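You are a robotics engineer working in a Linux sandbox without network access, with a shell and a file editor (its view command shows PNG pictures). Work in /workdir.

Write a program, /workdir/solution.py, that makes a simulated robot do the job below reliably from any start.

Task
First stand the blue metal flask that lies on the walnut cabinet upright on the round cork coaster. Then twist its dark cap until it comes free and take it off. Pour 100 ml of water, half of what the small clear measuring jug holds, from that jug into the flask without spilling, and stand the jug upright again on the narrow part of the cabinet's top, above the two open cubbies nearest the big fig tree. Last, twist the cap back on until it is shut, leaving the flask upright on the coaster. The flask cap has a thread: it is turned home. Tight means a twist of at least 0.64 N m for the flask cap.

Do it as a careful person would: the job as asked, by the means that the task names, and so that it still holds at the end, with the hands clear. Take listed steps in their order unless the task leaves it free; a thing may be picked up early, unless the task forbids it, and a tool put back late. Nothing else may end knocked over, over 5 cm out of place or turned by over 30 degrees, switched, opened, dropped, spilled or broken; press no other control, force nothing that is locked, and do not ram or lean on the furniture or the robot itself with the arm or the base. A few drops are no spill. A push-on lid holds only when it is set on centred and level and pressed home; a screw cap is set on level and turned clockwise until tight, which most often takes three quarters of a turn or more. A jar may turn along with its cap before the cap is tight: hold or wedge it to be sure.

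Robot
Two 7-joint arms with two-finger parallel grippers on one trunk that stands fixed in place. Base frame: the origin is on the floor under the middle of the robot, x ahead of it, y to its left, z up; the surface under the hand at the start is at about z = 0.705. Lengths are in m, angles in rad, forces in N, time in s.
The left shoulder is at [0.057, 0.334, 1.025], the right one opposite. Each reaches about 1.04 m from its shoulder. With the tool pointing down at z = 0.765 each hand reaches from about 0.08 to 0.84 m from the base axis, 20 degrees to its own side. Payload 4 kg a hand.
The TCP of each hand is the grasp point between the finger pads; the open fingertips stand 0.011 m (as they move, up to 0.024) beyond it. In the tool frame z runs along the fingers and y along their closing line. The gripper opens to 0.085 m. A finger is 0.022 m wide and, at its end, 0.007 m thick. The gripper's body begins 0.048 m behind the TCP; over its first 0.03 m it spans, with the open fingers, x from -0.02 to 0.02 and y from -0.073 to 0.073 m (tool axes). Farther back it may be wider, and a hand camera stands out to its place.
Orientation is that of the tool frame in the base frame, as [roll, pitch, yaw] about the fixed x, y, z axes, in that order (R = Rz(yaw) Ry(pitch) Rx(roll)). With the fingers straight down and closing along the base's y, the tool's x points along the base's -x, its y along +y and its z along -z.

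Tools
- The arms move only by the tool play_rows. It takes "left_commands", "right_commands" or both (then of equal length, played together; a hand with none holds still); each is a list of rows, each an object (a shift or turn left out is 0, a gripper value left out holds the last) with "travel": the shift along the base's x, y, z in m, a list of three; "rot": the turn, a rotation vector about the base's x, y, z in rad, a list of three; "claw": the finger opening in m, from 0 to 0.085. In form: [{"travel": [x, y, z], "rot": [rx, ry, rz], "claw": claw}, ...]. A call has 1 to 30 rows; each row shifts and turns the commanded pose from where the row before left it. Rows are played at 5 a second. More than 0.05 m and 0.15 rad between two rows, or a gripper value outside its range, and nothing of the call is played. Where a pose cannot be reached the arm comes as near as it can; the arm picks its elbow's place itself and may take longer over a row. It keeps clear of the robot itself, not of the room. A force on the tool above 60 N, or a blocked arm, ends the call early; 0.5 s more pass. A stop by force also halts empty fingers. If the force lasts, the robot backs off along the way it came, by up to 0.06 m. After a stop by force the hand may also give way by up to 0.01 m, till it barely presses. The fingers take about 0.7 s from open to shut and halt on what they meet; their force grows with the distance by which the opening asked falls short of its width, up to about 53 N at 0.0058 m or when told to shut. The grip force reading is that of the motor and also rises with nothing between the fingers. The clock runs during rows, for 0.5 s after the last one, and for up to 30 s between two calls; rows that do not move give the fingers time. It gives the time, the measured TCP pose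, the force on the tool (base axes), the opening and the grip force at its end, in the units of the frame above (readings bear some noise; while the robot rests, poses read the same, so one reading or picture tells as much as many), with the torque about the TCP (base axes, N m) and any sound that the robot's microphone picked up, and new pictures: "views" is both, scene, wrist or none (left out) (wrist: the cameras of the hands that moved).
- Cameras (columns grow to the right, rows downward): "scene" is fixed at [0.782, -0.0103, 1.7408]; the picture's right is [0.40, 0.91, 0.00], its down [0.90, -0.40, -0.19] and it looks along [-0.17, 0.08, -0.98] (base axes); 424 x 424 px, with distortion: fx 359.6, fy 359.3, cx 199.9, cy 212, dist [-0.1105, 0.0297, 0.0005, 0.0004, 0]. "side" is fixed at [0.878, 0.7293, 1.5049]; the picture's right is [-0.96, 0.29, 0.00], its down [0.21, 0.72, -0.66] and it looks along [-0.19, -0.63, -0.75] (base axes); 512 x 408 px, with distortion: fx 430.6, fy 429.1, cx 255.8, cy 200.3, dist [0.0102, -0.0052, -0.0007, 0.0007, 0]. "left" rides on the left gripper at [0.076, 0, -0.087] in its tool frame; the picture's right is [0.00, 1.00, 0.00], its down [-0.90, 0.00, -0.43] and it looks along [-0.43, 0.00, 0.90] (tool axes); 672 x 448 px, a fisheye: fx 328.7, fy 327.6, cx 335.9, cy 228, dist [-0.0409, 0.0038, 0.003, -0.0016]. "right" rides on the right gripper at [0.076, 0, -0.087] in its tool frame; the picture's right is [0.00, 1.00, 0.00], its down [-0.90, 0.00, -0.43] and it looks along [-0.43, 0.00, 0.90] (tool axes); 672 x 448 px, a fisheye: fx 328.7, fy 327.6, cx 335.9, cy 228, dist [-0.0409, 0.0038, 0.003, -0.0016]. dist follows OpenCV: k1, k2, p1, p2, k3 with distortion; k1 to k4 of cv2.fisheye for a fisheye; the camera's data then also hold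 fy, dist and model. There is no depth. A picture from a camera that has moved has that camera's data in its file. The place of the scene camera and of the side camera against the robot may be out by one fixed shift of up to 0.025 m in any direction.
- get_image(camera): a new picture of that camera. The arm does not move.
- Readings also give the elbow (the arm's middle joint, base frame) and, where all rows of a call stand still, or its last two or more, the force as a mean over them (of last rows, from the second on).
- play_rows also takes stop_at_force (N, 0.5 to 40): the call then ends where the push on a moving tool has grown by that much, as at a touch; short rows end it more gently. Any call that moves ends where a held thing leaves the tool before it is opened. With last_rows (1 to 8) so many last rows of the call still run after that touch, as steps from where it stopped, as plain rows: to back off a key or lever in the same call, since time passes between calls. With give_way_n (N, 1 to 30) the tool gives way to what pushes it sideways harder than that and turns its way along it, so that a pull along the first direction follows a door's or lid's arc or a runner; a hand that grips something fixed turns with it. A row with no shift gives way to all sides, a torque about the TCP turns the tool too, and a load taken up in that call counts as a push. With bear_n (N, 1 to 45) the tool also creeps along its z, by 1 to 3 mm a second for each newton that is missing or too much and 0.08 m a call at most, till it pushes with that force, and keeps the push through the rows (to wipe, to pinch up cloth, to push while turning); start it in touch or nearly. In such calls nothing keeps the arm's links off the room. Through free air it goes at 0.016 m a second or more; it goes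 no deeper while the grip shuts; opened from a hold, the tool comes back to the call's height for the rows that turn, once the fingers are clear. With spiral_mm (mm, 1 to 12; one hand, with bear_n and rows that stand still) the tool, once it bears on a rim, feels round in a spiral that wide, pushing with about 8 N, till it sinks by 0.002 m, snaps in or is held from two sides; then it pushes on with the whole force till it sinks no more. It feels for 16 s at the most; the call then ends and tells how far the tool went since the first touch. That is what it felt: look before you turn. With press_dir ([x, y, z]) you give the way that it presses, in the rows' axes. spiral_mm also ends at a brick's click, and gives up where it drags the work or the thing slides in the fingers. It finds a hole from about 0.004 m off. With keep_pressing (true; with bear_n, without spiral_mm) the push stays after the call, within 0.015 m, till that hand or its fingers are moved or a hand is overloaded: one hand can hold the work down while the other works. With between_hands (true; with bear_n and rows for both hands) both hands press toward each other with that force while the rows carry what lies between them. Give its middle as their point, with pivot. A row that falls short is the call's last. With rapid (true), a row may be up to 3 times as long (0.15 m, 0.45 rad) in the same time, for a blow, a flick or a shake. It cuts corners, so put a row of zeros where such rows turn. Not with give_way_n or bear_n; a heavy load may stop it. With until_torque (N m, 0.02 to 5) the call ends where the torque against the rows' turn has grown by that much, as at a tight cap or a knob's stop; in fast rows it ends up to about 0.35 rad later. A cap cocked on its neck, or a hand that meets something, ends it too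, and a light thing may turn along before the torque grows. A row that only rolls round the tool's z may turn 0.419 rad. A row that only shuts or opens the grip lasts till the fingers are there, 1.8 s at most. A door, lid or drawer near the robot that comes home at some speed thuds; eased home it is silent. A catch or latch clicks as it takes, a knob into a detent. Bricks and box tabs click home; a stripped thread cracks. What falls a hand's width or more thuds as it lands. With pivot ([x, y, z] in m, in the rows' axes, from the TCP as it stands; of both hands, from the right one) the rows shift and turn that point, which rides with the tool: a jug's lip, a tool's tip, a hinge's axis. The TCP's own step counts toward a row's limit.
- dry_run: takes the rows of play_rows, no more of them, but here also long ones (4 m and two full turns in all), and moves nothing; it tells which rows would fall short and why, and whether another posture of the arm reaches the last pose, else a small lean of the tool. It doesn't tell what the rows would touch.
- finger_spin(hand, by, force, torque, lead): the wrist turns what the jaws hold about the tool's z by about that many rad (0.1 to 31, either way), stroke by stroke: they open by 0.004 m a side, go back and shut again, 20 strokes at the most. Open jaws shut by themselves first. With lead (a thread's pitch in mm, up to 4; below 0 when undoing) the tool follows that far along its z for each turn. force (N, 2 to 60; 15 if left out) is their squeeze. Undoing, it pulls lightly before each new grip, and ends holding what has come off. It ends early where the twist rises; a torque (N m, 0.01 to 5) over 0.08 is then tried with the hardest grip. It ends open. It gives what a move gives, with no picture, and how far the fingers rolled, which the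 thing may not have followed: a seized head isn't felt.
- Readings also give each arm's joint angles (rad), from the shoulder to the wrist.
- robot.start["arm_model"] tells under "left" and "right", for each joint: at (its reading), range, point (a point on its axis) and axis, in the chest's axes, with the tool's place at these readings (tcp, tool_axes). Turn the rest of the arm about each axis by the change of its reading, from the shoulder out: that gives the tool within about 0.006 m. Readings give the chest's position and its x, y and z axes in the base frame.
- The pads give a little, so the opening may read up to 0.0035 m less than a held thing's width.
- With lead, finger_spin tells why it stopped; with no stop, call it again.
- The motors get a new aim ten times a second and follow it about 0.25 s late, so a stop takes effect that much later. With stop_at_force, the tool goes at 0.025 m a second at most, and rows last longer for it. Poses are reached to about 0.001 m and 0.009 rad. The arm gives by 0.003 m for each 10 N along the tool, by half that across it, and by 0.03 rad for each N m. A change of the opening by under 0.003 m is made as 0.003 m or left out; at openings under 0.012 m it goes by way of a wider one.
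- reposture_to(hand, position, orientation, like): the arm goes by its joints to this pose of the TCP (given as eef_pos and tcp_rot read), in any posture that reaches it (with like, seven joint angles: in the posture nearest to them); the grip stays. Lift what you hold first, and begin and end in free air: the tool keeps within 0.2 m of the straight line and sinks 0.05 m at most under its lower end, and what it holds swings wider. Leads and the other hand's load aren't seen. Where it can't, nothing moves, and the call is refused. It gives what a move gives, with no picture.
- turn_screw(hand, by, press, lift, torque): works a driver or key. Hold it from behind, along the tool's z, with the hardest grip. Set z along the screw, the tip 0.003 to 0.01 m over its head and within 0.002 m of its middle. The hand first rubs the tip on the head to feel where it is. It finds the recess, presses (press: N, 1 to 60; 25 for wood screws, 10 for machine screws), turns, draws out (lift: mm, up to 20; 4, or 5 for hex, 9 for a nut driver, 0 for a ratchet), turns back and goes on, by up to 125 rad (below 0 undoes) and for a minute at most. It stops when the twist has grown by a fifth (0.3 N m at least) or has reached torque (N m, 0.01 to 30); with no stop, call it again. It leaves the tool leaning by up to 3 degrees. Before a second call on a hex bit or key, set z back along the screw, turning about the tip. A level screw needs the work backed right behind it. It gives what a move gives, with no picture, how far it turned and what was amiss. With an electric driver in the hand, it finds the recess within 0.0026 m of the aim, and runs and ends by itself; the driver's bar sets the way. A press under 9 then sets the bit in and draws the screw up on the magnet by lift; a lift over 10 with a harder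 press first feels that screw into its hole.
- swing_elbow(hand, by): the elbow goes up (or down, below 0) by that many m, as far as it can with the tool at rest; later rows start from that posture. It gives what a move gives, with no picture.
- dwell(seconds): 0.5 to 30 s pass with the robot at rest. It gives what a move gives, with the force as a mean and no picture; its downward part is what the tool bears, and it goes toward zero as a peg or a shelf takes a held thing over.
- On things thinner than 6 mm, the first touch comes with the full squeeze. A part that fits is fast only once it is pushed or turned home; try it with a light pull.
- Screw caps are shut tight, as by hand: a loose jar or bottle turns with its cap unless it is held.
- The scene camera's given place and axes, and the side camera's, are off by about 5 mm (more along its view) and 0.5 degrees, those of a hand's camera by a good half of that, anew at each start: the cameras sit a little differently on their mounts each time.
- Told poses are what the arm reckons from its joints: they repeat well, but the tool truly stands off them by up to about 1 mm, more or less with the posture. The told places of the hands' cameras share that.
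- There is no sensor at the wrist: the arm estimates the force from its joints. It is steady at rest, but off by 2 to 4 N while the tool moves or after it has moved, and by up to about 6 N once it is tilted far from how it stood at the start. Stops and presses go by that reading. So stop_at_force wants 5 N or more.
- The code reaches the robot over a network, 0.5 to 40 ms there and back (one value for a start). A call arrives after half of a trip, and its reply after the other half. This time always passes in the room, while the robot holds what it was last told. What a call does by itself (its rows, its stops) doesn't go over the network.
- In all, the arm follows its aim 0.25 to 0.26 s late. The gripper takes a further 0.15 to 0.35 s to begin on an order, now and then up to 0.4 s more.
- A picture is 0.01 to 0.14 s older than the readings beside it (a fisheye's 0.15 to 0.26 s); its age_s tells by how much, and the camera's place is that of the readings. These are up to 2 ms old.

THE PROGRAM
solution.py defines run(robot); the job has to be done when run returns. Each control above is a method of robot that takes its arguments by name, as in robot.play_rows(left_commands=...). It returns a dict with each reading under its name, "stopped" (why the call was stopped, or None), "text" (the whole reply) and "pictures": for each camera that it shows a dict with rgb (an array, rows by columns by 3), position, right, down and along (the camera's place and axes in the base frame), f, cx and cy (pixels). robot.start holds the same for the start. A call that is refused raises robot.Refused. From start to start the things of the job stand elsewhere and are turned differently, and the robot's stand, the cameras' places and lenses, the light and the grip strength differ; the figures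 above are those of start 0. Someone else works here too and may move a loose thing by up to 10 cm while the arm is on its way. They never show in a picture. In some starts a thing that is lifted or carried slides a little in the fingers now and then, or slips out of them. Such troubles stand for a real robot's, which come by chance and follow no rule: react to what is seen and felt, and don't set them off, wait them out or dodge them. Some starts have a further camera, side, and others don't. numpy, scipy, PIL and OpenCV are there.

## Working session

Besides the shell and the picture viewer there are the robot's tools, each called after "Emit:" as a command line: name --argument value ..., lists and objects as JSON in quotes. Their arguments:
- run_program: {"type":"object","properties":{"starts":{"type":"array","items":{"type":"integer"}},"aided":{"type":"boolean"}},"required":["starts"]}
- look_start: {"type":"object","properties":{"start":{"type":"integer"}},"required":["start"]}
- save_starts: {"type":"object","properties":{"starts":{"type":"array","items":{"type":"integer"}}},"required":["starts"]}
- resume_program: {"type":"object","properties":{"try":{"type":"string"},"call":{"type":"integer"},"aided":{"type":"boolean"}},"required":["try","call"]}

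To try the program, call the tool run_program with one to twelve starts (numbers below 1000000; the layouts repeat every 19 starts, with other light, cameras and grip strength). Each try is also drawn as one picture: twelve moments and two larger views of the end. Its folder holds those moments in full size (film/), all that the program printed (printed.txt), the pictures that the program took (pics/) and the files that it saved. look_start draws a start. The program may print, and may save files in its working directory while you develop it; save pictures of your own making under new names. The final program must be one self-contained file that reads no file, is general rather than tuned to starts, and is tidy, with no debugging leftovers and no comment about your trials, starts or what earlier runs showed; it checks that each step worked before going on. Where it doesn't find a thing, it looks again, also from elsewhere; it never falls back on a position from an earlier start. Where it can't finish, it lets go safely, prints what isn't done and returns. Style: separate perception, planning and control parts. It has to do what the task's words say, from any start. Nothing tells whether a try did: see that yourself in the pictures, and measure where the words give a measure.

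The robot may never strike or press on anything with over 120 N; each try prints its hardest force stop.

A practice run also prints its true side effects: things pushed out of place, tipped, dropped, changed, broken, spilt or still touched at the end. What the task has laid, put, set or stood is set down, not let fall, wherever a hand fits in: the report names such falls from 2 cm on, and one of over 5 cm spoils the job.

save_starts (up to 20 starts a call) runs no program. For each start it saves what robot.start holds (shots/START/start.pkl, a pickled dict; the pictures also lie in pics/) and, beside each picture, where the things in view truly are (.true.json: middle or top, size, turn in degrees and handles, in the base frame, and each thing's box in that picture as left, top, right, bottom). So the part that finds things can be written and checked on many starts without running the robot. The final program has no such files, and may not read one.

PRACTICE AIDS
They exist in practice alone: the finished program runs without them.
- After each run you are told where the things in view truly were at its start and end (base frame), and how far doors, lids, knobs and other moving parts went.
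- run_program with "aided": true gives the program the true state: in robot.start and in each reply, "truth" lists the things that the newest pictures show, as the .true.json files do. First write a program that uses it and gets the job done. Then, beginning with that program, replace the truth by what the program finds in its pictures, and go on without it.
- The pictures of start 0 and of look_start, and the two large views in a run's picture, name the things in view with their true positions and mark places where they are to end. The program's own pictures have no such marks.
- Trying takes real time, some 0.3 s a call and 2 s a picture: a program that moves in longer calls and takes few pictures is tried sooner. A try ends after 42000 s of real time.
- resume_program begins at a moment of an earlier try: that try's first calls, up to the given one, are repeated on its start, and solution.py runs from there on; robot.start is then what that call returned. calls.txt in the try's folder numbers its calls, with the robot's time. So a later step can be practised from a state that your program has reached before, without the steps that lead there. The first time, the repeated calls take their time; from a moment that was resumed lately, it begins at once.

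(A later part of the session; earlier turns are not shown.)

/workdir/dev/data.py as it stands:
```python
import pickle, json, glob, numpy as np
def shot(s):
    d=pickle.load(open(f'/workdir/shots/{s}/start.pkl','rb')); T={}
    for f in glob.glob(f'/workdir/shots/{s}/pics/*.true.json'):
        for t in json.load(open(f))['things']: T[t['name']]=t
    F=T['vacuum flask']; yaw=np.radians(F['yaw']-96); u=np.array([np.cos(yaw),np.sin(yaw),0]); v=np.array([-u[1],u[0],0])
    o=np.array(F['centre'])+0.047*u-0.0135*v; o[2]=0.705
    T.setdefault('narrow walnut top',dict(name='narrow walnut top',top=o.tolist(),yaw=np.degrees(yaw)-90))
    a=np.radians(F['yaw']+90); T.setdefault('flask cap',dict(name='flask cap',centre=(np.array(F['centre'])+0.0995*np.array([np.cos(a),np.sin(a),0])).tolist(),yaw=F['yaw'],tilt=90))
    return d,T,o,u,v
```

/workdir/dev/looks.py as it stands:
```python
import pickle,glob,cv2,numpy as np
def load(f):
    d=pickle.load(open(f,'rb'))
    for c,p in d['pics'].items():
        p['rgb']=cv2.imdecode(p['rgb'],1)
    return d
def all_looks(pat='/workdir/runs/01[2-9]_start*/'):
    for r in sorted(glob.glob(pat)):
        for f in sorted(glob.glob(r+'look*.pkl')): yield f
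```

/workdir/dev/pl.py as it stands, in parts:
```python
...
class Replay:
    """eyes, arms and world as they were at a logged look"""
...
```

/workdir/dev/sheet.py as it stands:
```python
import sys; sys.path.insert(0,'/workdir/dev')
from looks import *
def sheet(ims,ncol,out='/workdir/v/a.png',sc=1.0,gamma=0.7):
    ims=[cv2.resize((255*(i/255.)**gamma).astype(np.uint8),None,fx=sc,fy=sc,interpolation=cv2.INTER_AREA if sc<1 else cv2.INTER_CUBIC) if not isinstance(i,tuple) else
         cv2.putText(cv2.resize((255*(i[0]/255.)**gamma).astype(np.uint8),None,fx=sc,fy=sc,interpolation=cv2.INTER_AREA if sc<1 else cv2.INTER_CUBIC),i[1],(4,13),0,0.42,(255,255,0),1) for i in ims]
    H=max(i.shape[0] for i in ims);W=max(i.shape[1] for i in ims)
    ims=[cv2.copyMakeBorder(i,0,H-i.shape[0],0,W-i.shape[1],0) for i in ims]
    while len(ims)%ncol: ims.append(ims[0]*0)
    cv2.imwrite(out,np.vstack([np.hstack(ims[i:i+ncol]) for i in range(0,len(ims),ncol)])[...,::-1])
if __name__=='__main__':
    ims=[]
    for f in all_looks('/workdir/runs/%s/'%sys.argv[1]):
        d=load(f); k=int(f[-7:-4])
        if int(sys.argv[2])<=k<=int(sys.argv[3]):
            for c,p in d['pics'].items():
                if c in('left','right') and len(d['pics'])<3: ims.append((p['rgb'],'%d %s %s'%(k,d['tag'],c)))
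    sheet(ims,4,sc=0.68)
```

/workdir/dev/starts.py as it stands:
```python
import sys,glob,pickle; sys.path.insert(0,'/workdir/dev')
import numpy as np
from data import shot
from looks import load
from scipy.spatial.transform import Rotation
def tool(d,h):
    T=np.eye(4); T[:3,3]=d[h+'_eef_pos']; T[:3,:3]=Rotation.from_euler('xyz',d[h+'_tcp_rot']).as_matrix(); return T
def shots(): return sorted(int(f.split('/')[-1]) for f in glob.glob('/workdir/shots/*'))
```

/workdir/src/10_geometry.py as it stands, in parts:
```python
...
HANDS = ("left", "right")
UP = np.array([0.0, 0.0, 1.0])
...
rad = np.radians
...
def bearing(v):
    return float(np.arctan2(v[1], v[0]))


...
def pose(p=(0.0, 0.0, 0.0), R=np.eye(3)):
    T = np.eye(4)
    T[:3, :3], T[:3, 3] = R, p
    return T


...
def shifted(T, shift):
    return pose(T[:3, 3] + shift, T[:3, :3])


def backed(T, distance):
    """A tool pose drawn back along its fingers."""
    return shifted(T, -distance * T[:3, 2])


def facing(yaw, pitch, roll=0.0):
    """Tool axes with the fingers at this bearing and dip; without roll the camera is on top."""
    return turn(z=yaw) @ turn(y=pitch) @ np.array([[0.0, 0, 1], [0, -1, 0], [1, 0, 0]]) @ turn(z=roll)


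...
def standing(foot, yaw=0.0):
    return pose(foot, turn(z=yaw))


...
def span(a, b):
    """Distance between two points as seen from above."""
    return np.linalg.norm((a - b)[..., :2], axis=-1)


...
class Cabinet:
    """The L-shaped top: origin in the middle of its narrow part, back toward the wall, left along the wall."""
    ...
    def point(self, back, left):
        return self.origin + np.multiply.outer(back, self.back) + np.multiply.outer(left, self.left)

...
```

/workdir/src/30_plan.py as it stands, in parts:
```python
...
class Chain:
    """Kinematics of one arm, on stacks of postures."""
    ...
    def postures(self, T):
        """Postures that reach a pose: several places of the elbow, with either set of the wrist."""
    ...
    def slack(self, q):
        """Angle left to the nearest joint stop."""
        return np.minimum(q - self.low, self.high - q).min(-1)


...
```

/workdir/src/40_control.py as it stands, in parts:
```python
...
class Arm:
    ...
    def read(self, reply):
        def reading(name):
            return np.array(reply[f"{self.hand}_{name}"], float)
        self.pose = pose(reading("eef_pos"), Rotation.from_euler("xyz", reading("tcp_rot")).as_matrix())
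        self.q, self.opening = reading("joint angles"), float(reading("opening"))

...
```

```bash
cd /workdir && cat src/20_views* && cat dev/mock.py && cat dev/ed.py
```

```text
# ----------------------------------------------------------------------------------------------
# Perception: pictures, and fitting the outline of a known shape to them
# ----------------------------------------------------------------------------------------------

class View:
    """A picture, the pose of its camera, and balls that may hide things from it."""

    def __init__(self, picture, place, blocks=np.zeros((0, 4)), shrink=1):
        self.place = place
        self.blocks = blocks[np.linalg.norm(blocks[:, :3] - place[:3, 3], axis=1) > blocks[:, 3] + 0.01]
        self.focal, self.centre = np.array([[picture["f"], picture["fy"]], [picture["cx"], picture["cy"]]]) / shrink
        self.dist, self.fisheye = picture["dist"], picture["model"] == "fisheye"
        smooth = cv2.GaussianBlur(np.asarray(picture["rgb"], np.float32), (0, 0), 0.8 * shrink)
        self.rgb = smooth[::shrink, ::shrink].copy()

    def project(self, points):
        x, y, z = np.moveaxis((points - self.place[:3, 3]) @ self.place[:3, :3], -1, 0)
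        k = self.dist
        if self.fisheye:
            r = np.hypot(x, y) + 1e-12
            angle = np.minimum(np.arctan2(r, z), 1.5)
            scale = angle * np.polyval([*k[::-1], 1], angle ** 2) / r
            u, v = x * scale, y * scale
        else:
            a, b = np.clip([x, y] / np.maximum(z, 1e-6), -1.2, 1.2)
            r2 = a * a + b * b
            scale = np.polyval([k[4], k[1], k[0], 1], r2) + 2 * (k[2] * b + k[3] * a)
            u, v = a * scale + k[3] * r2, b * scale + k[2] * r2
        return np.stack([u, v], -1) * self.focal + self.centre

    def colours(self, pixels):
        flat = np.asarray(pixels, np.float32).reshape(-1, 2)
        rows = np.resize(flat, (len(flat) // 512 + 1, 512, 2))
        found = cv2.remap(self.rgb, rows, None, cv2.INTER_LINEAR, borderMode=cv2.BORDER_REPLICATE)
        return found.reshape(-1, 3)[:len(flat)].reshape(*pixels.shape[:-1], 3)

    def shows(self, points):
        """Whether points lie within the picture with nothing before them."""
        pixels = self.project(points)
        shown = ((pixels > 3) & (pixels < np.array(self.rgb.shape[1::-1]) - 4)).all(-1)
        if self.fisheye:
            shown &= np.linalg.norm(pixels - self.centre, axis=-1) < 1.02 * self.focal[0]
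        rays, centres = points - self.place[:3, 3], self.blocks[:, :3] - self.place[:3, 3]
        along = unit(rays) @ centres.T
        before = (along > 0) & (along < np.linalg.norm(rays, axis=-1)[..., None])
        return shown & ~(before & ((centres ** 2).sum(1) - along ** 2 < self.blocks[:, 3] ** 2)).any(-1)


class Edge:
    """Points of an edge with its direction and its outer side there, and the change of colour that marks it."""

    def __init__(self, cue, points, along, out, visible=True):
        self.cue, self.visible = cue, visible
        self.points, self.along, self.out = np.broadcast_arrays(points, along, out)

    def moved(self, T):
        turned = T[:3, :3].T
        return Edge(self.cue, apply(T, self.points), self.along @ turned, self.out @ turned, self.visible)


class Outline:
    """The edges of a shape as one view shows them, for a stack of poses."""

    def __init__(self, view, shape, poses):
        self.view, turned = view, np.swapaxes(poses[:, :3, :3], 1, 2)
        edges = list(shape((turned @ (view.place[:3, 3] - poses[:, :3, 3])[..., None])[..., 0]))
        counts = [edge.points.shape[-2] for edge in edges]
        self.cues = [(edge.cue, slice(end - n, end)) for edge, n, end in zip(edges, counts, np.cumsum(counts))]
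        points, along, out = (np.concatenate([getattr(edge, name) @ turned for edge in edges], 1)
                              for name in ("points", "along", "out"))
        points += poses[:, None, :3, 3]
        self.pixels = view.project(points)
        along, out = (view.project(points + 1e-3 * unit(d)) - self.pixels for d in (along, out))
        normals = unit(along[..., ::-1] * [1, -1] + 1e-9)
        self.normals = np.where((normals * out).sum(-1, keepdims=True) < 0, -normals, normals)
        visible = [np.broadcast_to(edge.visible, (len(poses), n)) for edge, n in zip(edges, counts)]
        self.shown = view.shows(points) & np.concatenate(visible, 1)

    def responses(self, offsets, width, poses=slice(None)):
        """How much the picture looks like each point's edge, at these offsets (px) across it."""
        pixels, normals = self.pixels[poses, :, None], self.normals[poses, :, None]
        inside, outside = (self.view.colours(pixels + normals * (offsets + d)[:, None]) for d in (-width, width))
        return np.concatenate([cue(inside[:, part], outside[:, part]) for cue, part in self.cues], 1)


class Fit:
    """Seeks the parameters under which a shape's edges lie on those of the pictures.

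    model maps a stack of parameters to the shape and its poses; spreads tell how far each may be off.
    """

    WIDTH, STEP = 1.5, 0.5

    def __init__(self, views, model, spreads, searches=(1.0, 0.3)):
        self.views, self.model, self.spreads = views, model, np.array(spreads, float)
        self.x, self.random = np.zeros(len(spreads)), np.random.default_rng(0)
        for scale in searches:
            self.search(scale)
        for _ in range(3):
            self.polish()
        self.values = self.x * self.spreads
        self.pose = model(self.values[None])[1][0]

    def measure(self, scale):
        """Offsets across the edges, the responses there, and how the parameters move each point across its edge."""
        shape, poses = self.model((self.x + np.vstack([0 * self.x, 0.02 * np.eye(len(self.x))])) * self.spreads)
        outlines = [Outline(view, shape, poses) for view in self.views]
        moves = [((o.pixels[1:] - o.pixels[0]) * o.normals[0]).sum(-1).T[o.shown[0]] for o in outlines]
        slopes = np.concatenate(moves) / 0.02
        reach = int(np.clip(2.5 * scale * np.linalg.norm(slopes, axis=1).max(initial=0), 3, 90))
        offsets = np.arange(-reach, reach + self.STEP, self.STEP)
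        responses = [o.responses(offsets, self.WIDTH, slice(1))[0, o.shown[0]] for o in outlines]
        return offsets, np.concatenate(responses), slopes

    def search(self, scale):
        """Tries many changes of the parameters on ever sharper responses, and keeps the best."""
        offsets, responses, slopes = self.measure(scale)
        seeds, rows = np.zeros((1, len(self.x))), np.arange(len(slopes))
        if not len(rows):
            return
        for spread in scale * np.array([1, 0.4, 0.16, 0.06]):
            blur = 0.25 * spread * np.median(np.linalg.norm(slopes, axis=1)) / self.STEP
            wide = ndimage.maximum_filter1d(np.tanh(responses), int(2 * blur) | 1, axis=1)
            wide = ndimage.gaussian_filter1d(wide, max(blur, 1.0), axis=1, mode="constant")
            changes = spread * self.random.normal(size=(1500, len(self.x)))
            tries = np.vstack([seeds, np.resize(seeds, changes.shape) + changes])
            columns = np.clip(np.rint((tries @ slopes.T - offsets[0]) / self.STEP).astype(int), 0, len(offsets) - 1)
            scores = wide[rows, columns].mean(1) - 0.004 * ((self.x + tries) ** 2).sum(1)
            seeds = tries[np.argsort(-scores)[:25]]
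        self.x = self.x + seeds[0]

    def polish(self):
        """Least squares on the edges found close by; also rates the fit."""
        offsets, responses, slopes = self.measure(0.0)
        step = np.zeros(len(self.x))
        for _ in range(4):
            near = responses * np.exp(-0.5 * ((offsets - (slopes @ step)[:, None]) / 2.0) ** 2)
            strength = near.max(1, initial=0)
            at_peak = np.abs(offsets - offsets[near.argmax(1), None]) < 1.6
            peak = np.maximum(responses - 0.6 * strength[:, None], 0) * at_peak
            found = peak @ offsets / (peak.sum(1) + 1e-9)
            support = np.tanh(strength) / (1 + ((found - slopes @ step) / 1.2) ** 4)
            weights = support ** 2 / 1.5 ** 2
            normal = slopes.T @ (weights[:, None] * slopes) + np.eye(len(step))
            step = np.linalg.solve(normal, slopes.T @ (weights * found) - self.x)
        self.x = self.x + step
        self.count, self.score, self.evidence = len(support), support.sum() / (len(support) + 10), (support - 0.3).sum()
        self.errors = np.sqrt(np.diag(np.linalg.inv(normal))) * self.spreads


def nudged(T, values, centre=None):
    """A stack of poses: T shifted and turned by each row of six values, along and about the axes of centre."""
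    centre = T if centre is None else centre
    moves = np.tile(np.eye(4), (len(values), 1, 1))
    moves[:, :3, 3], moves[:, :3, :3] = values[:, :3], Rotation.from_rotvec(values[:, 3:6]).as_matrix()
    return centre @ moves @ inverse(centre) @ T


def rise(inside, outside):
    """Step of each colour across an edge, against the brightness about it."""
    brightness = ndimage.uniform_filter1d((inside + outside).mean(-1, keepdims=True), 25, axis=-2) / 2
    return (inside - outside) / (brightness + 10)


def contrast(inside, outside):
    return np.linalg.norm(rise(inside, outside), axis=-1) / 0.4
"""kinematic stand-in for the robot, to try the job's logic offline"""
import sys,io,contextlib,time,traceback; sys.path.insert(0,'/workdir/dev')
from data import shot
import glob
for f in sorted(glob.glob('/workdir/src/[0-9]*.py'))+['/workdir/dev/aided.py']: exec(compile(open(f).read(),f,'exec'))
class Eyes:
    def __init__(s,robot,arms): s.robot,s.arms,s.m=robot,arms,robot.r; robot.arms=arms; s.water=0.03
    def cabinet(s): return s.m.cab
    def refine(s,world): pass
    def locate(s,thing,world,camera,anywhere=False): return s.m.C if thing=='coaster' else settled(thing,s.m.P[thing],world)
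    def distance(s,camera,place): return 0.3
    def track(s,thing,world,arm,cameras): return None
    def gauge(s,world,camera): return volume_to(s.water)
    def capped(s,world,cameras): return not differs(s.m.P['cap'],cap_seat(s.m.P['flask']),0.015,9)

class Refused(Exception): pass
import os; FAULT=int(os.environ.get('FAULT',0)); DROP=int(os.environ.get('DROP',0))
class Mock:
    Refused=Refused
    def __init__(s,k,rnd=None):
        d,T,o,u,v=shot(k); s.T=T; s.ch={h:Chain(d,h) for h in HANDS}; s.t=0
        s.q={h:np.array(d[h+'_joint angles']) for h in HANDS}; s.aim={h:s.fk(h) for h in HANDS}; s.op={h:0.085 for h in HANDS}; s.held={h:None for h in HANDS}
        s.P={'flask':true_pose(T,'flask'),'jug':true_pose(T,'jug')}; s.C=true_pose(T,'coaster'); s.screw=0.0; s.cab=Cabinet(standing(o,bearing(u))); s.fault=FAULT; s.n=0; s.rnd=np.random.default_rng(k+1000*FAULT+77*DROP); s.dropped=False
        if rnd is not None:
            cab=Cabinet(standing(o,bearing(u)))
            while True:
                C=cab.point(rnd.uniform(-0.137,0.11),rnd.uniform(-0.3,-0.1)); J=cab.point(rnd.uniform(-0.12,0.12),rnd.uniform(-0.34,-0.18)); y=rnd.uniform(-np.pi,np.pi)
                H=J-0.1*level(y)
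                if np.linalg.norm(C-J)>0.14 and np.linalg.norm(C-H)>0.075 and (H-o)@u<0.18 and (J+0.071*level(y)-o)@u<0.19: break
            s.C=pose(C+COASTER_H*UP); s.P['jug']=standing(J,y)
        s.P['cap']=cap_seat(s.P['flask']); s.start=dict(d,**s.reply()); s.start['pictures']={c:None for c in d['pictures']}
    def fk(s,h): return s.ch[h].forward(s.q[h][None])[0][0]
    def reply(s,stopped=None):
        r=dict(stopped=stopped,time_s=s.t,pictures={})
        for h in HANDS:
            T=s.fk(h); r.update({h+'_eef_pos':T[:3,3].round(4).tolist(),h+'_tcp_rot':Rotation.from_matrix(T[:3,:3]).as_euler('xyz').tolist(),h+'_joint angles':s.q[h].tolist(),h+'_opening':s.op[h],h+'_moment':[0,0,0],
               h+'_force':[0,0,-8 if s.held[h] and s.held[h][0]=='cap' and s.screw<rad(450) and (T@s.held[h][1])[2,3]-s.P['cap'][2,3]>0.004 else 0]})
        F,J=s.P['flask'],s.P['jug']; jc=apply(J,(-0.0145,0,0.0725))
        r['truth']=[dict(name='vacuum flask',centre=apply(F,(0,0,0.1015)).round(4).tolist(),yaw=np.degrees(bearing(F[:3,2]))-90,tilt=np.degrees(lean(F))),dict(name='flask cap',centre=apply(s.P['cap'],(0,0,0.02)).round(4).tolist(),yaw=0,tilt=0),
            dict(name='coaster',centre=s.C[:3,3].tolist(),yaw=0,tilt=0),dict(name='measuring jug',centre=jc.round(4).tolist(),yaw=np.degrees(bearing(-J[:3,0])),tilt=np.degrees(lean(J)),foot_top_z=[J[2,3],0]),s.T['narrow walnut top']]
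        return r
    def carry(s,h):
        if s.held[h]:
            n,G=s.held[h]; new=s.fk(h)@G
            if n=='cap' and (np.linalg.norm(new[:3,3]-cap_seat(s.P['flask'])[:3,3])<0.009 or s.screw<rad(450)):
                d=wrap(bearing(new[:3,0])-bearing(s.P['cap'][:3,0])); s.screw=min(s.screw+d,rad(460))
                if s.screw<rad(450): new=pose(cap_seat(s.P['flask'])[:3,3]+LEAD*s.screw*UP,new[:3,:3])
            if n=='flask' and s.screw<rad(450): s.P['cap']=new@inverse(s.P['flask'])@s.P['cap']
            s.P[n]=new
    def play_rows(s,left_commands=None,right_commands=None,until_torque=None,**kw):
        h='left' if left_commands else 'right'; rows=left_commands or right_commands; assert len(rows)<=30
        for r in rows:
            tr,ro=np.array(r.get('travel',[0,0,0.])),np.array(r.get('rot',[0,0,0.])); assert np.linalg.norm(tr)<=0.05 and np.linalg.norm(ro)<=0.15,r
            s.aim[h]=pose(s.aim[h][:3,3]+tr,turn(*ro)@s.aim[h][:3,:3]); goal=s.aim[h]
            if s.held[h] and s.held[h][0]=='cap' and s.screw<rad(450): goal=shifted(goal,-max((goal@s.held[h][1])[2,3]-s.P['cap'][2,3]-0.002,0)*UP)
            q=s.q[h]; q=q-0.25*np.sign(q)*np.maximum(np.abs(q)-(s.ch[h].high-0.35),0); s.q[h]=s.ch[h].solve(q[None],goal,4)[0][0]; s.t+=0.2; s.carry(h)
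            if until_torque and s.screw<0: s.aim[h]=s.fk(h); s.screw=0.0; return s.reply('torque')
            if s.fault and 'claw' not in r and not until_torque and s.rnd.random()<0.002:
                s.aim[h]=s.fk(h); kind=s.rnd.integers(3); print('FAULT',kind,s.held[h] and s.held[h][0])
                if kind==0: return s.reply('stopped: blocked')
                if kind==1 and s.held[h] and s.held[h][0]!='jug' and (s.held[h][0]=='flask' and s.screw<1 and lies(s.P['flask']) or s.held[h][0]=='cap' and s.screw>rad(449) and span(s.P['cap'][:3,3],s.P['flask'][:3,3])>0.08 and s.cab.margin(s.P['cap'][:3,3])>0.05):
                    n=s.held[h][0]; s.held[h]=None; s.op[h]=0.0; s.P[n]=settled(n,s.P[n],World(s.cab))
                    if n=='flask': s.P['cap']=cap_seat(s.P[n])
                    return s.reply('lost')
            if DROP and not s.dropped and s.held[h] and s.held[h][0]=='cap' and s.screw>rad(449) and 0.06<span(s.P['cap'][:3,3],s.P['flask'][:3,3]) and s.rnd.random()<0.1:
                w=World(s.cab); w.flask,w.jug,w.coaster=s.P['flask'],s.P['jug'],s.C; sp=s.cab.spots(0.04,step=0.01); g=Room(w).clearance((sp+0.02*UP)[:,None],FLASK_R,False)
                sp=sp[(g>0.003)&(span(sp,w.seat)>0.085)&(span(sp,w.seat)<0.25)]; p=sp[s.rnd.integers(len(sp))]; s.P['cap']=pose(p); s.dropped=True
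                print('DROP du dv',np.round([(p-w.seat)@s.cab.back,(p-w.seat)@s.cab.left],2)); s.held[h]=None; s.op[h]=0.0; s.aim[h]=s.fk(h); return s.reply('lost')
            if 'claw' in r:
                s.t+=1; s.op[h]=r['claw']; T=s.fk(h); p=T[:3,3]
                if r['claw']>0: s.held[h]=None; continue
                c,f,j=(apply(inverse(s.P[n]),p) for n in ('cap','flask','jug'))
                n,w=('cap',0.065) if np.hypot(*c[:2])<0.02 and 0<c[2]<0.04 else ('flask',0.065) if np.hypot(*f[:2])<0.02 and 0<f[2]<0.18 else ('jug',0.0072) if abs(np.hypot(*j[:2])-0.057)<0.008 else ('jug',0.01 if abs(T[:3,1]@s.P['jug'][:3,0])>0.7 else 0.021) if abs(j[0]+0.095)<0.012 and abs(j[1])<0.012 else (None,0)
                s.op[h]=w; s.held[h]=n and (n,inverse(T)@s.P[n])
        s.t+=0.5; return s.reply()
    def reposture_to(s,hand,position,orientation,like):
        T=pose(position,Rotation.from_euler('xyz',orientation).as_matrix()); q,miss,_=s.ch[hand].solve(np.array([like]),T,6); assert miss[0]<2e-3
        s.q[hand]=q[0]; s.aim[hand]=T; s.t+=4; s.carry(hand); return s.reply()
    def dwell(s,seconds): s.t+=seconds; return s.reply()
    def get_image(s,camera): return s.reply()
if __name__=='__main__':
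    import signal
    def late(*a): Job.wind_down2,Job.wind_down=Job.wind_down,lambda s:setattr(Job,'wind_down',Job.wind_down2); raise KeyboardInterrupt
    signal.signal(signal.SIGALRM,late)
    for a in sys.argv[1:]:
        if a=='-v': continue
        k=int(a); m=Mock(k%19,np.random.default_rng(k) if k>=19 else None); out=io.StringIO(); t0=time.time()
        signal.alarm(int(os.environ.get('LIMIT',100)))
        with contextlib.redirect_stdout(out):
            try: run(m)
            except KeyboardInterrupt: print('TIMEOUT',traceback.format_exc(-30)[:0])
            except Exception: print(traceback.format_exc())
        L=out.getvalue().splitlines()
        if '-v' in sys.argv: print('\n'.join(l[:170] for l in L))
        J=m.P['jug'][:3,3]-m.cab.origin; print(k,'jug %.2f %.2f'%(J@m.cab.back,J@m.cab.left),'sim %.0f real %.0f repo %d'%(m.t,time.time()-t0,sum(' repo ' in l for l in L)),''.join(l.split()[1][:3]+l.split()[3][0]+' ' for l in L if l.startswith('STEP')),[l for l in L if not l.startswith(('  #','real','  look','STEP','  TEXT'))],flush=True)
def sub(f,a,b,n=1):
    s=open('/workdir/'+f).read(); assert a in s,(f,a); open('/workdir/'+f,'w').write(s.replace(a,b) if n==0 else s.replace(a,b,n))
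J,M,C,PL,G,V,PE,EY='src/50_job.py','src/35_moves.py','src/40_control.py','src/30_plan.py','src/10_geometry.py','src/20_views.py','src/22_shapes.py','src/25_eyes.py'
CR='src/45_crew.py'
```

```bash
cd /workdir && cat > /tmp/a.py <<'E'
exec(open('/workdir/dev/pl.py').read())
from PIL import Image
ims=[]
for run,ks in (('runs/024_start90',(13,15,79,81)),('runs/024_start95',(13,15))):
    for k in ks:
        r=Replay(run,k); p=r.eyes.pictures[r.cam]['rgb']; ims.append((255*(p/255.)**0.6).astype(np.uint8))
Image.fromarray(np.vstack([np.hstack(ims[i:i+2]) for i in (0,2,4)])).save('v/a.png')
E
python3 /tmp/a.py
```

```text
(no output)
```

View /workdir/v/a.png

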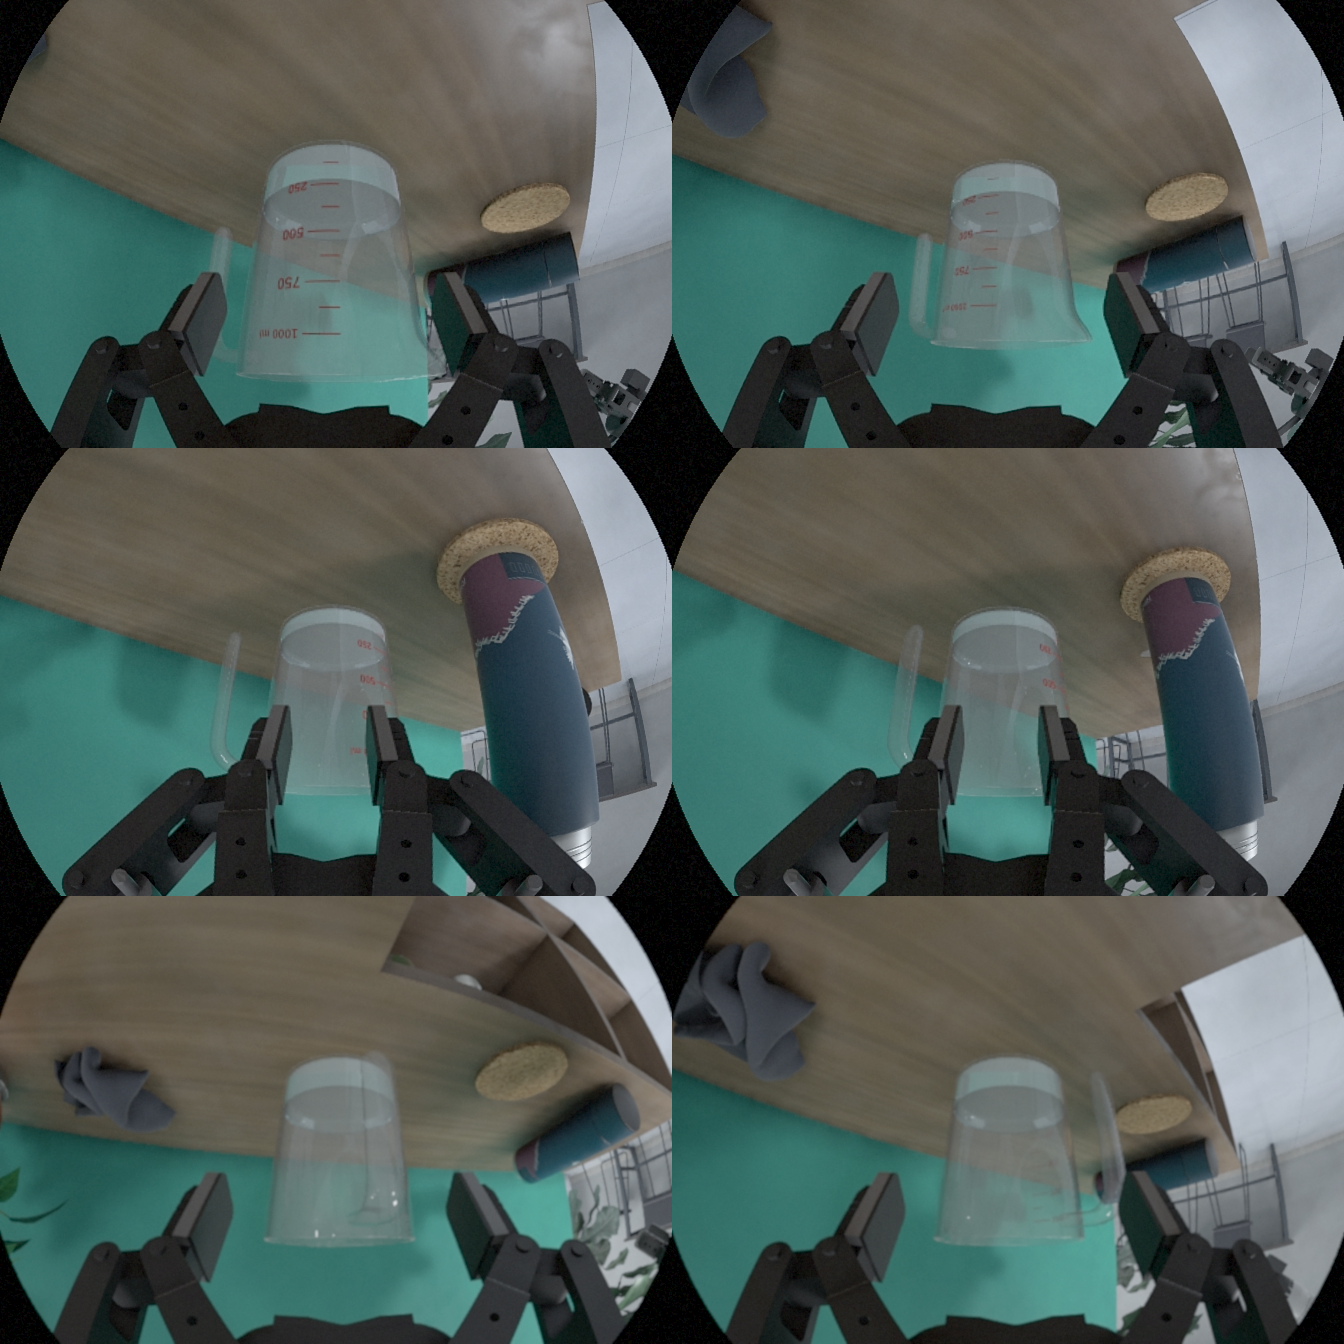

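View /workdir/runs/024_start90/film.png

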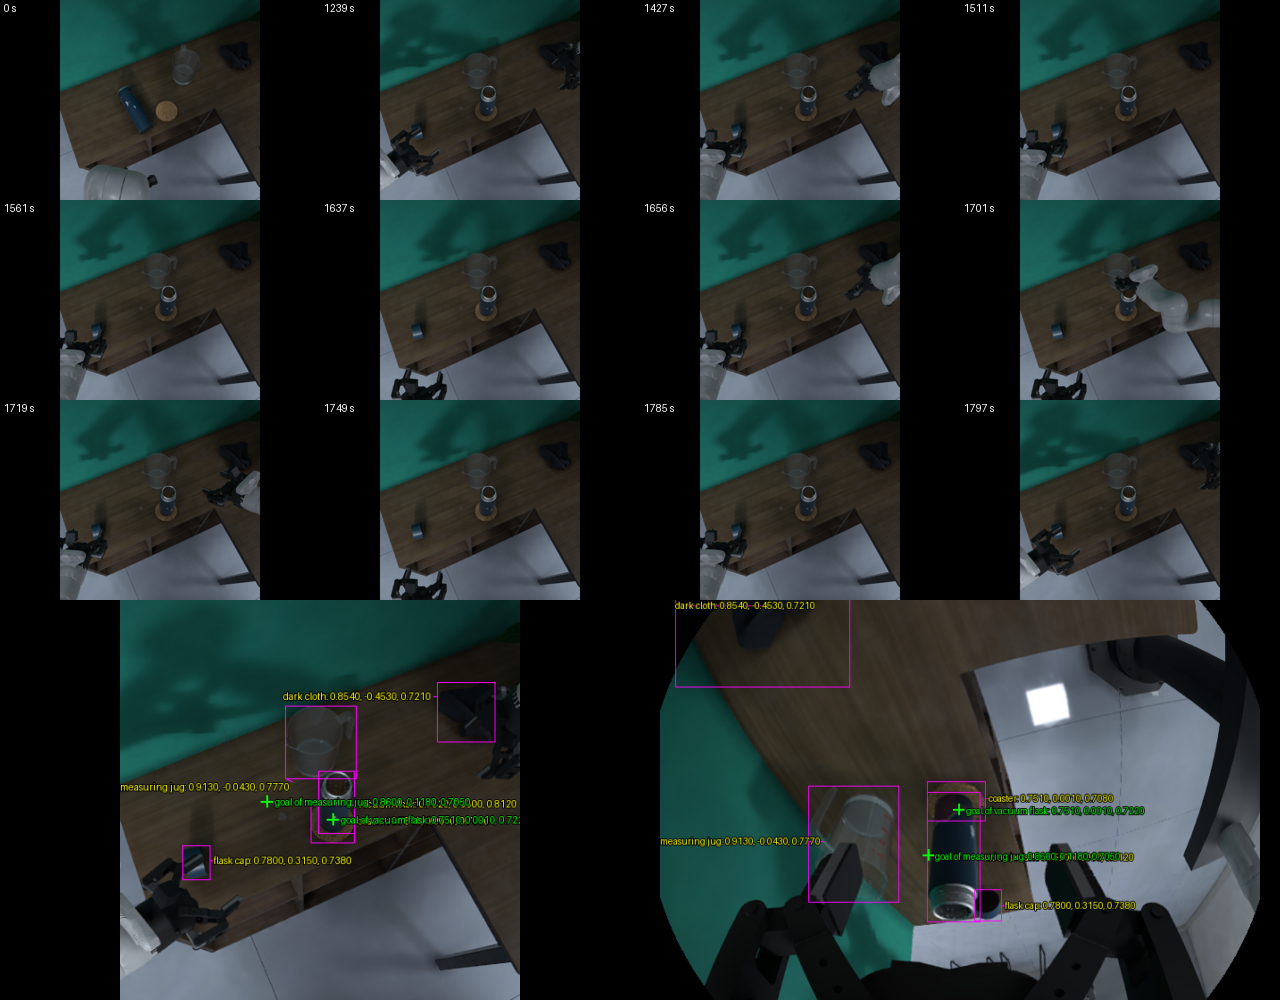

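```bash
cd /workdir && cat > /tmp/b.py <<'E'
exec(open('/workdir/dev/pl.py').read())
for k in range(19):
    d,T,o,u,v=shot(k); cab=Cabinet(standing(o,bearing(u))); out=''
    for h in HANDS:
        ch=Chain(d,h); s=''
        for vv in np.arange(-0.2,0.29,0.06):
            p=cab.point(-0.188+0.045,vv)+0.0205*UP; ok=0
            for dy in (0,-15,15):
                sl=[]
                for roll in (0,np.pi):
                    T_=pose(p,facing(bearing(u)+rad(dy),0,roll)); q=ch.postures(T_)
                    q2=ch.postures(shifted(backed(T_,0.08),0.0*UP))
                    sl.append(min(ch.slack(q).max() if len(q) else 0,ch.slack(q2).max() if len(q2) else 0))
                ok=max(ok,min(sl))
            s+=' %.2f'%ok
        out+=' | %s d%.2f'%(h[0],span(cab.point(-0.143,0.15),ch.shoulder))+s
    print(k,'yaw %.0f'%np.degrees(bearing(u)),out)
print(ch.low,ch.high)
E
python3 /tmp/b.py
```

```text
0 yaw 0  | l d0.61 0.62 0.62 0.63 0.61 0.59 0.53 0.40 0.52 0.57 | r d0.89 0.62 0.62 0.62 0.61 0.59 0.52 0.37 0.00 0.00
1 yaw 0  | l d0.72 0.56 0.58 0.62 0.61 0.62 0.62 0.62 0.59 0.55 | r d0.89 0.62 0.62 0.61 0.60 0.58 0.53 0.46 0.00 0.00
2 yaw 0  | l d0.71 0.59 0.62 0.61 0.62 0.62 0.62 0.61 0.53 0.60 | r d0.93 0.62 0.61 0.61 0.58 0.54 0.48 0.19 0.00 0.00
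3 yaw 0  | l d0.62 0.61 0.62 0.62 0.62 0.62 0.61 0.58 0.48 0.41 | r d0.82 0.62 0.62 0.62 0.62 0.62 0.61 0.57 0.49 0.00
4 yaw 0  | l d0.66 0.61 0.63 0.62 0.62 0.62 0.61 0.55 0.44 0.57 | r d0.89 0.61 0.62 0.62 0.61 0.58 0.54 0.44 0.00 0.00
5 yaw 0  | l d0.66 0.63 0.62 0.62 0.62 0.61 0.57 0.45 0.56 0.59 | r d0.92 0.62 0.63 0.61 0.58 0.56 0.46 0.00 0.00 0.00
6 yaw 0  | l d0.71 0.59 0.62 0.61 0.62 0.62 0.62 0.61 0.53 0.60 | r d0.93 0.62 0.61 0.61 0.58 0.54 0.48 0.20 0.00 0.00
7 yaw 0  | l d0.66 0.63 0.62 0.62 0.63 0.61 0.57 0.45 0.56 0.59 | r d0.92 0.62 0.63 0.61 0.58 0.56 0.46 0.00 0.00 0.00
8 yaw 0  | l d0.61 0.62 0.62 0.63 0.61 0.59 0.53 0.40 0.52 0.57 | r d0.89 0.62 0.62 0.62 0.61 0.60 0.52 0.37 0.00 0.00
9 yaw 0  | l d0.67 0.59 0.62 0.62 0.62 0.62 0.62 0.61 0.52 0.47 | r d0.86 0.63 0.62 0.62 0.62 0.60 0.57 0.53 0.41 0.00
10 yaw 0  | l d0.66 0.61 0.63 0.62 0.62 0.62 0.61 0.55 0.44 0.57 | r d0.89 0.61 0.62 0.62 0.61 0.58 0.54 0.44 0.00 0.00
11 yaw 0  | l d0.61 0.62 0.62 0.63 0.61 0.59 0.53 0.40 0.52 0.57 | r d0.89 0.62 0.62 0.62 0.61 0.60 0.52 0.37 0.00 0.00
12 yaw 45  | l d0.50 0.62 0.60 0.52 0.41 0.33 0.33 0.42 0.53 0.58 | r d1.10 0.17 0.00 0.00 0.00 0.00 0.00 0.00 0.00 0.00
13 yaw 0  | l d0.67 0.59 0.62 0.62 0.62 0.62 0.62 0.61 0.52 0.47 | r d0.86 0.63 0.62 0.62 0.62 0.60 0.57 0.53 0.41 0.00
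14 yaw 0  | l d0.66 0.61 0.63 0.62 0.62 0.62 0.61 0.55 0.44 0.57 | r d0.89 0.62 0.62 0.63 0.61 0.58 0.55 0.44 0.00 0.00
15 yaw 0  | l d0.66 0.61 0.63 0.62 0.62 0.62 0.61 0.55 0.44 0.57 | r d0.89 0.61 0.62 0.62 0.61 0.58 0.54 0.44 0.00 0.00
16 yaw 0  | l d0.67 0.59 0.62 0.62 0.62 0.62 0.62 0.60 0.52 0.47 | r d0.86 0.63 0.62 0.62 0.62 0.60 0.57 0.53 0.41 0.00
17 yaw 0  | l d0.61 0.62 0.62 0.63 0.61 0.59 0.53 0.40 0.52 0.57 | r d0.89 0.62 0.62 0.62 0.61 0.60 0.52 0.37 0.00 0.00
18 yaw 0  | l d0.67 0.59 0.62 0.62 0.62 0.62 0.62 0.60 0.52 0.47 | r d0.86 0.63 0.62 0.62 0.62 0.60 0.57 0.53 0.41 0.00
[-3.0543 -2.1991 -3.0543  0.0349 -3.0543 -2.042  -3.0543] [3.0543 2.1991 3.0543 2.5307 3.0543 2.042  3.0543]
```

```bash
cd /workdir && for s in 82 84; do echo == $s; grep -n -B4 -A2 "^Trouble" runs/024_start$s/log.txt | cut -c1-360 | head -70; grep "^STEP\|^Trouble" runs/024_start$s/log.txt; done
```

```text
== 82
43-  #31 t64.8 play l n5 [0.97, -0.0696, 0.9362] o0.0633 F[1.5, 1.4, -0.5] M[-0.28, 0.07, -0.02] q[0.2, 1.41, -0.67, 0.41, -0.13, 0.29, 0.86] | lag[-1, 0, -10] HELD flask d[0, 0, 0] dt0 | flask[0.969, -0.069, 0.898] y-120 t1 cap[0.971, -0.07, 0.997] y-120 t1
44-  #32 t66.0 play l n3 [0.9715, -0.0701, 0.9364] o0.0633 F[1.7, -0.7, -1.3] M[-0.26, 0.07, 0.01] q[0.21, 1.42, -0.66, 0.39, -0.13, 0.3, 0.85] | lag[0, 0, -10] HELD flask d[0, 0, -1] dt0 | flask[0.97, -0.069, 0.898] y-120 t1 cap[0.972, -0.07, 0.997] y-120 t1
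45-  look27 track flask left ok 0.71 n109 lean 0.9 slide [0, 0, 0] a0.1 ERR [0, 0, 1] dt-0.1 (4.2s)
46-  #35 t70.1 play l n7 [0.9664, -0.0683, 0.8528] o0.0633 F[2.0, 1.7, 0.1] M[-0.19, 0.22, -0.12] STOP stopped in row 7 (left hand): the arm was blocked; the commanded pose is now the measured one q[0.19, 1.54, -0.77, 0.4, -0.14, 0.24, 0.99] | lag[-5, 2, -33] HELD flask d[0, -1, 0] dt0 | flask[0.965, -0.067, 0.814] y-120 t2 cap[0.968, -0.068, 0.914] y-120 t2
47:Trouble: the left hand was stopped in row 7 (left hand): the arm was blocked; the commanded pose is now the measured one.
48-  #36 t72.2 play l n5 [0.9598, -0.0674, 0.8531] o0.0633 F[2.0, 0.9, -1.1] M[-0.29, 0.03, -0.15] STOP stopped in row 5 (left hand): the arm was blocked; the commanded pose is now the measured one q[0.19, 1.5, -0.7, 0.43, -0.14, 0.26, 0.9] | lag[-7, 1, -40] HELD flask d[0, 0, -1] dt0 | flask[0.956, -0.066, 0.815] y-120 t5 cap[0.964, -0.068, 0.914] y-120 t5
49-  #37 t74.2 play l n5 [0.9504, -0.0665, 0.8563] o0.0633 F[0.9, 0.5, -3.3] M[-0.46, -0.23, 0.06] STOP stopped in row 5 (left hand): the arm was blocked; the commanded pose is now the measured one q[0.18, 1.46, -0.66, 0.5, -0.14, 0.24, 0.85] | lag[-4, 1, -27] HELD flask d[0, 0, 0] dt0 | flask[0.946, -0.065, 0.818] y-120 t6 cap[0.956, -0.067, 0.917] y-120 t6
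50:Trouble: the left hand was stopped in row 5 (left hand): the arm was blocked; the commanded pose is now the measured one.
51-  #38 t76.2 play l n5 [0.9463, -0.0657, 0.8656] o0.0633 F[1.1, 1.1, -1.9] M[-0.18, 0.01, -0.26] STOP stopped in row 5 (left hand): the arm was blocked; the commanded pose is now the measured one q[0.19, 1.43, -0.6, 0.51, -0.14, 0.29, 0.78] | lag[-4, 1, -31] HELD flask d[0, 0, 0] dt0 | flask[0.941, -0.064, 0.828] y-119 t8 cap[0.954, -0.067, 0.926] y-119 t8
52-  look28 track flask left ok 0.63 n109 lean 8.4 slide [0, 0, 0] a0.2 ERR [0, 0, 0] dt0.4 (5.4s)
53:Trouble: the left hand finds no way to a place for the flask.
54-  #41 t82.9 play l n5 [0.94, -0.0645, 0.8655] o0.0633 F[-0.1, 0.8, 0.0] M[-0.16, -0.04, 0.07] STOP stopped in row 5 (left hand): the arm was blocked; the commanded pose is now the measured one q[0.2, 1.4, -0.56, 0.52, -0.14, 0.33, 0.72] | lag[-6, 1, -40] HELD flask d[0, -1, 0] dt0 | flask[0.933, -0.062, 0.828] y-119 t10 cap[0.95, -0.066, 0.926] y-119 t10
55-  look29 track flask left ok 0.60 n109 lean 10.8 slide [0, 0, 0] a0.0 ERR [0, 0, 1] dt-0.2 (4.6s)
56:Trouble: the left hand finds no way to a place for the flask.
57-  #44 t89.6 play l n5 [0.9342, -0.0635, 0.8668] o0.0633 F[1.3, 1.7, -2.1] M[-0.33, -0.11, -0.07] STOP stopped in row 5 (left hand): the arm was blocked; the commanded pose is now the measured one q[0.21, 1.39, -0.51, 0.51, -0.14, 0.38, 0.66] | lag[-6, 1, -39] HELD flask d[0, -1, 1] dt0 | flask[0.926, -0.061, 0.829] y-119 t13 cap[0.947, -0.066, 0.926] y-11
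58-  look30 track flask left ok 0.63 n109 lean 12.6 slide [0, 0, 0] a0.0 ERR [-1, 0, 1] dt0.6 (4.2s)
59:Trouble: the left hand finds no way to a place for the flask.
60-  #47 t95.7 play l n5 [0.9336, -0.0631, 0.9003] o0.0633 F[2.6, 1.3, -1.6] M[-0.29, 0.16, -0.33] q[0.21, 1.34, -0.48, 0.5, -0.14, 0.43, 0.61] | lag[-1, 0, -7] HELD flask d[0, 0, 0] dt0 | flask[0.925, -0.061, 0.863] y-119 t13 cap[0.947, -0.065, 0.96] y-119 t13
61-  #48 t96.8 play l n3 [0.9347, -0.0635, 0.9157] o0.0633 F[1.8, 1.2, -2.8] M[-0.57, -0.06, -0.12] q[0.22, 1.32, -0.48, 0.49, -0.14, 0.44, 0.6] | lag[0, 0, 9] HELD flask d[0, 0, 0] dt0 | flask[0.926, -0.061, 0.878] y-119 t13 cap[0.947, -0.066, 0.975] y-119 t13
STEP measure_fill worker None t16
STEP share_out worker None t28
STEP stand_flask worker left t28
Trouble: the left hand was stopped in row 7 (left hand): the arm was blocked; the commanded pose is now the measured one.
Trouble: the left hand was stopped in row 5 (left hand): the arm was blocked; the commanded pose is now the measured one.
Trouble: the left hand finds no way to a place for the flask.
Trouble: the left hand finds no way to a place for the flask.
Trouble: the left hand finds no way to a place for the flask.
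STEP share_out worker left t129
STEP stand_flask worker left t129
STEP open_flask worker left t164
STEP pour worker left t370
STEP pour worker left t416
STEP shut_flask worker left t521
STEP None worker left t720
== 84
193-  look67 locate cap scene ok 0.45 n56 d1.00 at [0.76, 0.266, 0.705] moved [0, -1, 0] a0 ERR [0, 0, 0] a0 (0.2s)
194-STEP shut_flask worker right t393
195-  look68 locate cap scene ok 0.45 n56 d1.00 at [0.76, 0.266, 0.705] moved [0, -1, 0] a0 ERR [0, 0, 0] a0 (0.2s)
196-  #203 t395.4 play l n7 [0.6804, 0.1661, 1.0209] o0.0851 F[-0.8, 3.4, -1.2] M[-0.56, -0.07, 0.04] q[0.09, 0.76, -0.09, 0.86, -0.2, 1.41, -1.97] | lag[1, 0, 0]
197:Trouble: the right hand finds no way to the flask.
198-  #204 t406.6 play r n5 [0.7605, 0.069, 0.9636] o0.0315 F[4.9, 3.9, -6.4] M[0.12, -0.54, -0.76] q[1.29, 1.18, 1.13, 1.43, -0.66, 0.01, -0.48] | lag[0, 0, 0]
199-  #205 t409.8 repo r n0 [0.7188, -0.1171, 1.0089] o0.0315 F[3.3, 2.0, -3.3] M[-0.28, 0.2, -0.21] q[0.97, 0.75, 1.0, 1.36, -0.57, 0.74, -1.31] |
STEP measure_fill worker None t13
STEP share_out worker None t35
STEP stand_flask worker right t35
STEP open_flask worker right t93
STEP pour worker right t226
STEP pour worker right t275
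STEP shut_flask worker right t393
Trouble: the right hand finds no way to the flask.
STEP share_out worker right t429
STEP shut_flask worker right t429
STEP None worker right t582
```

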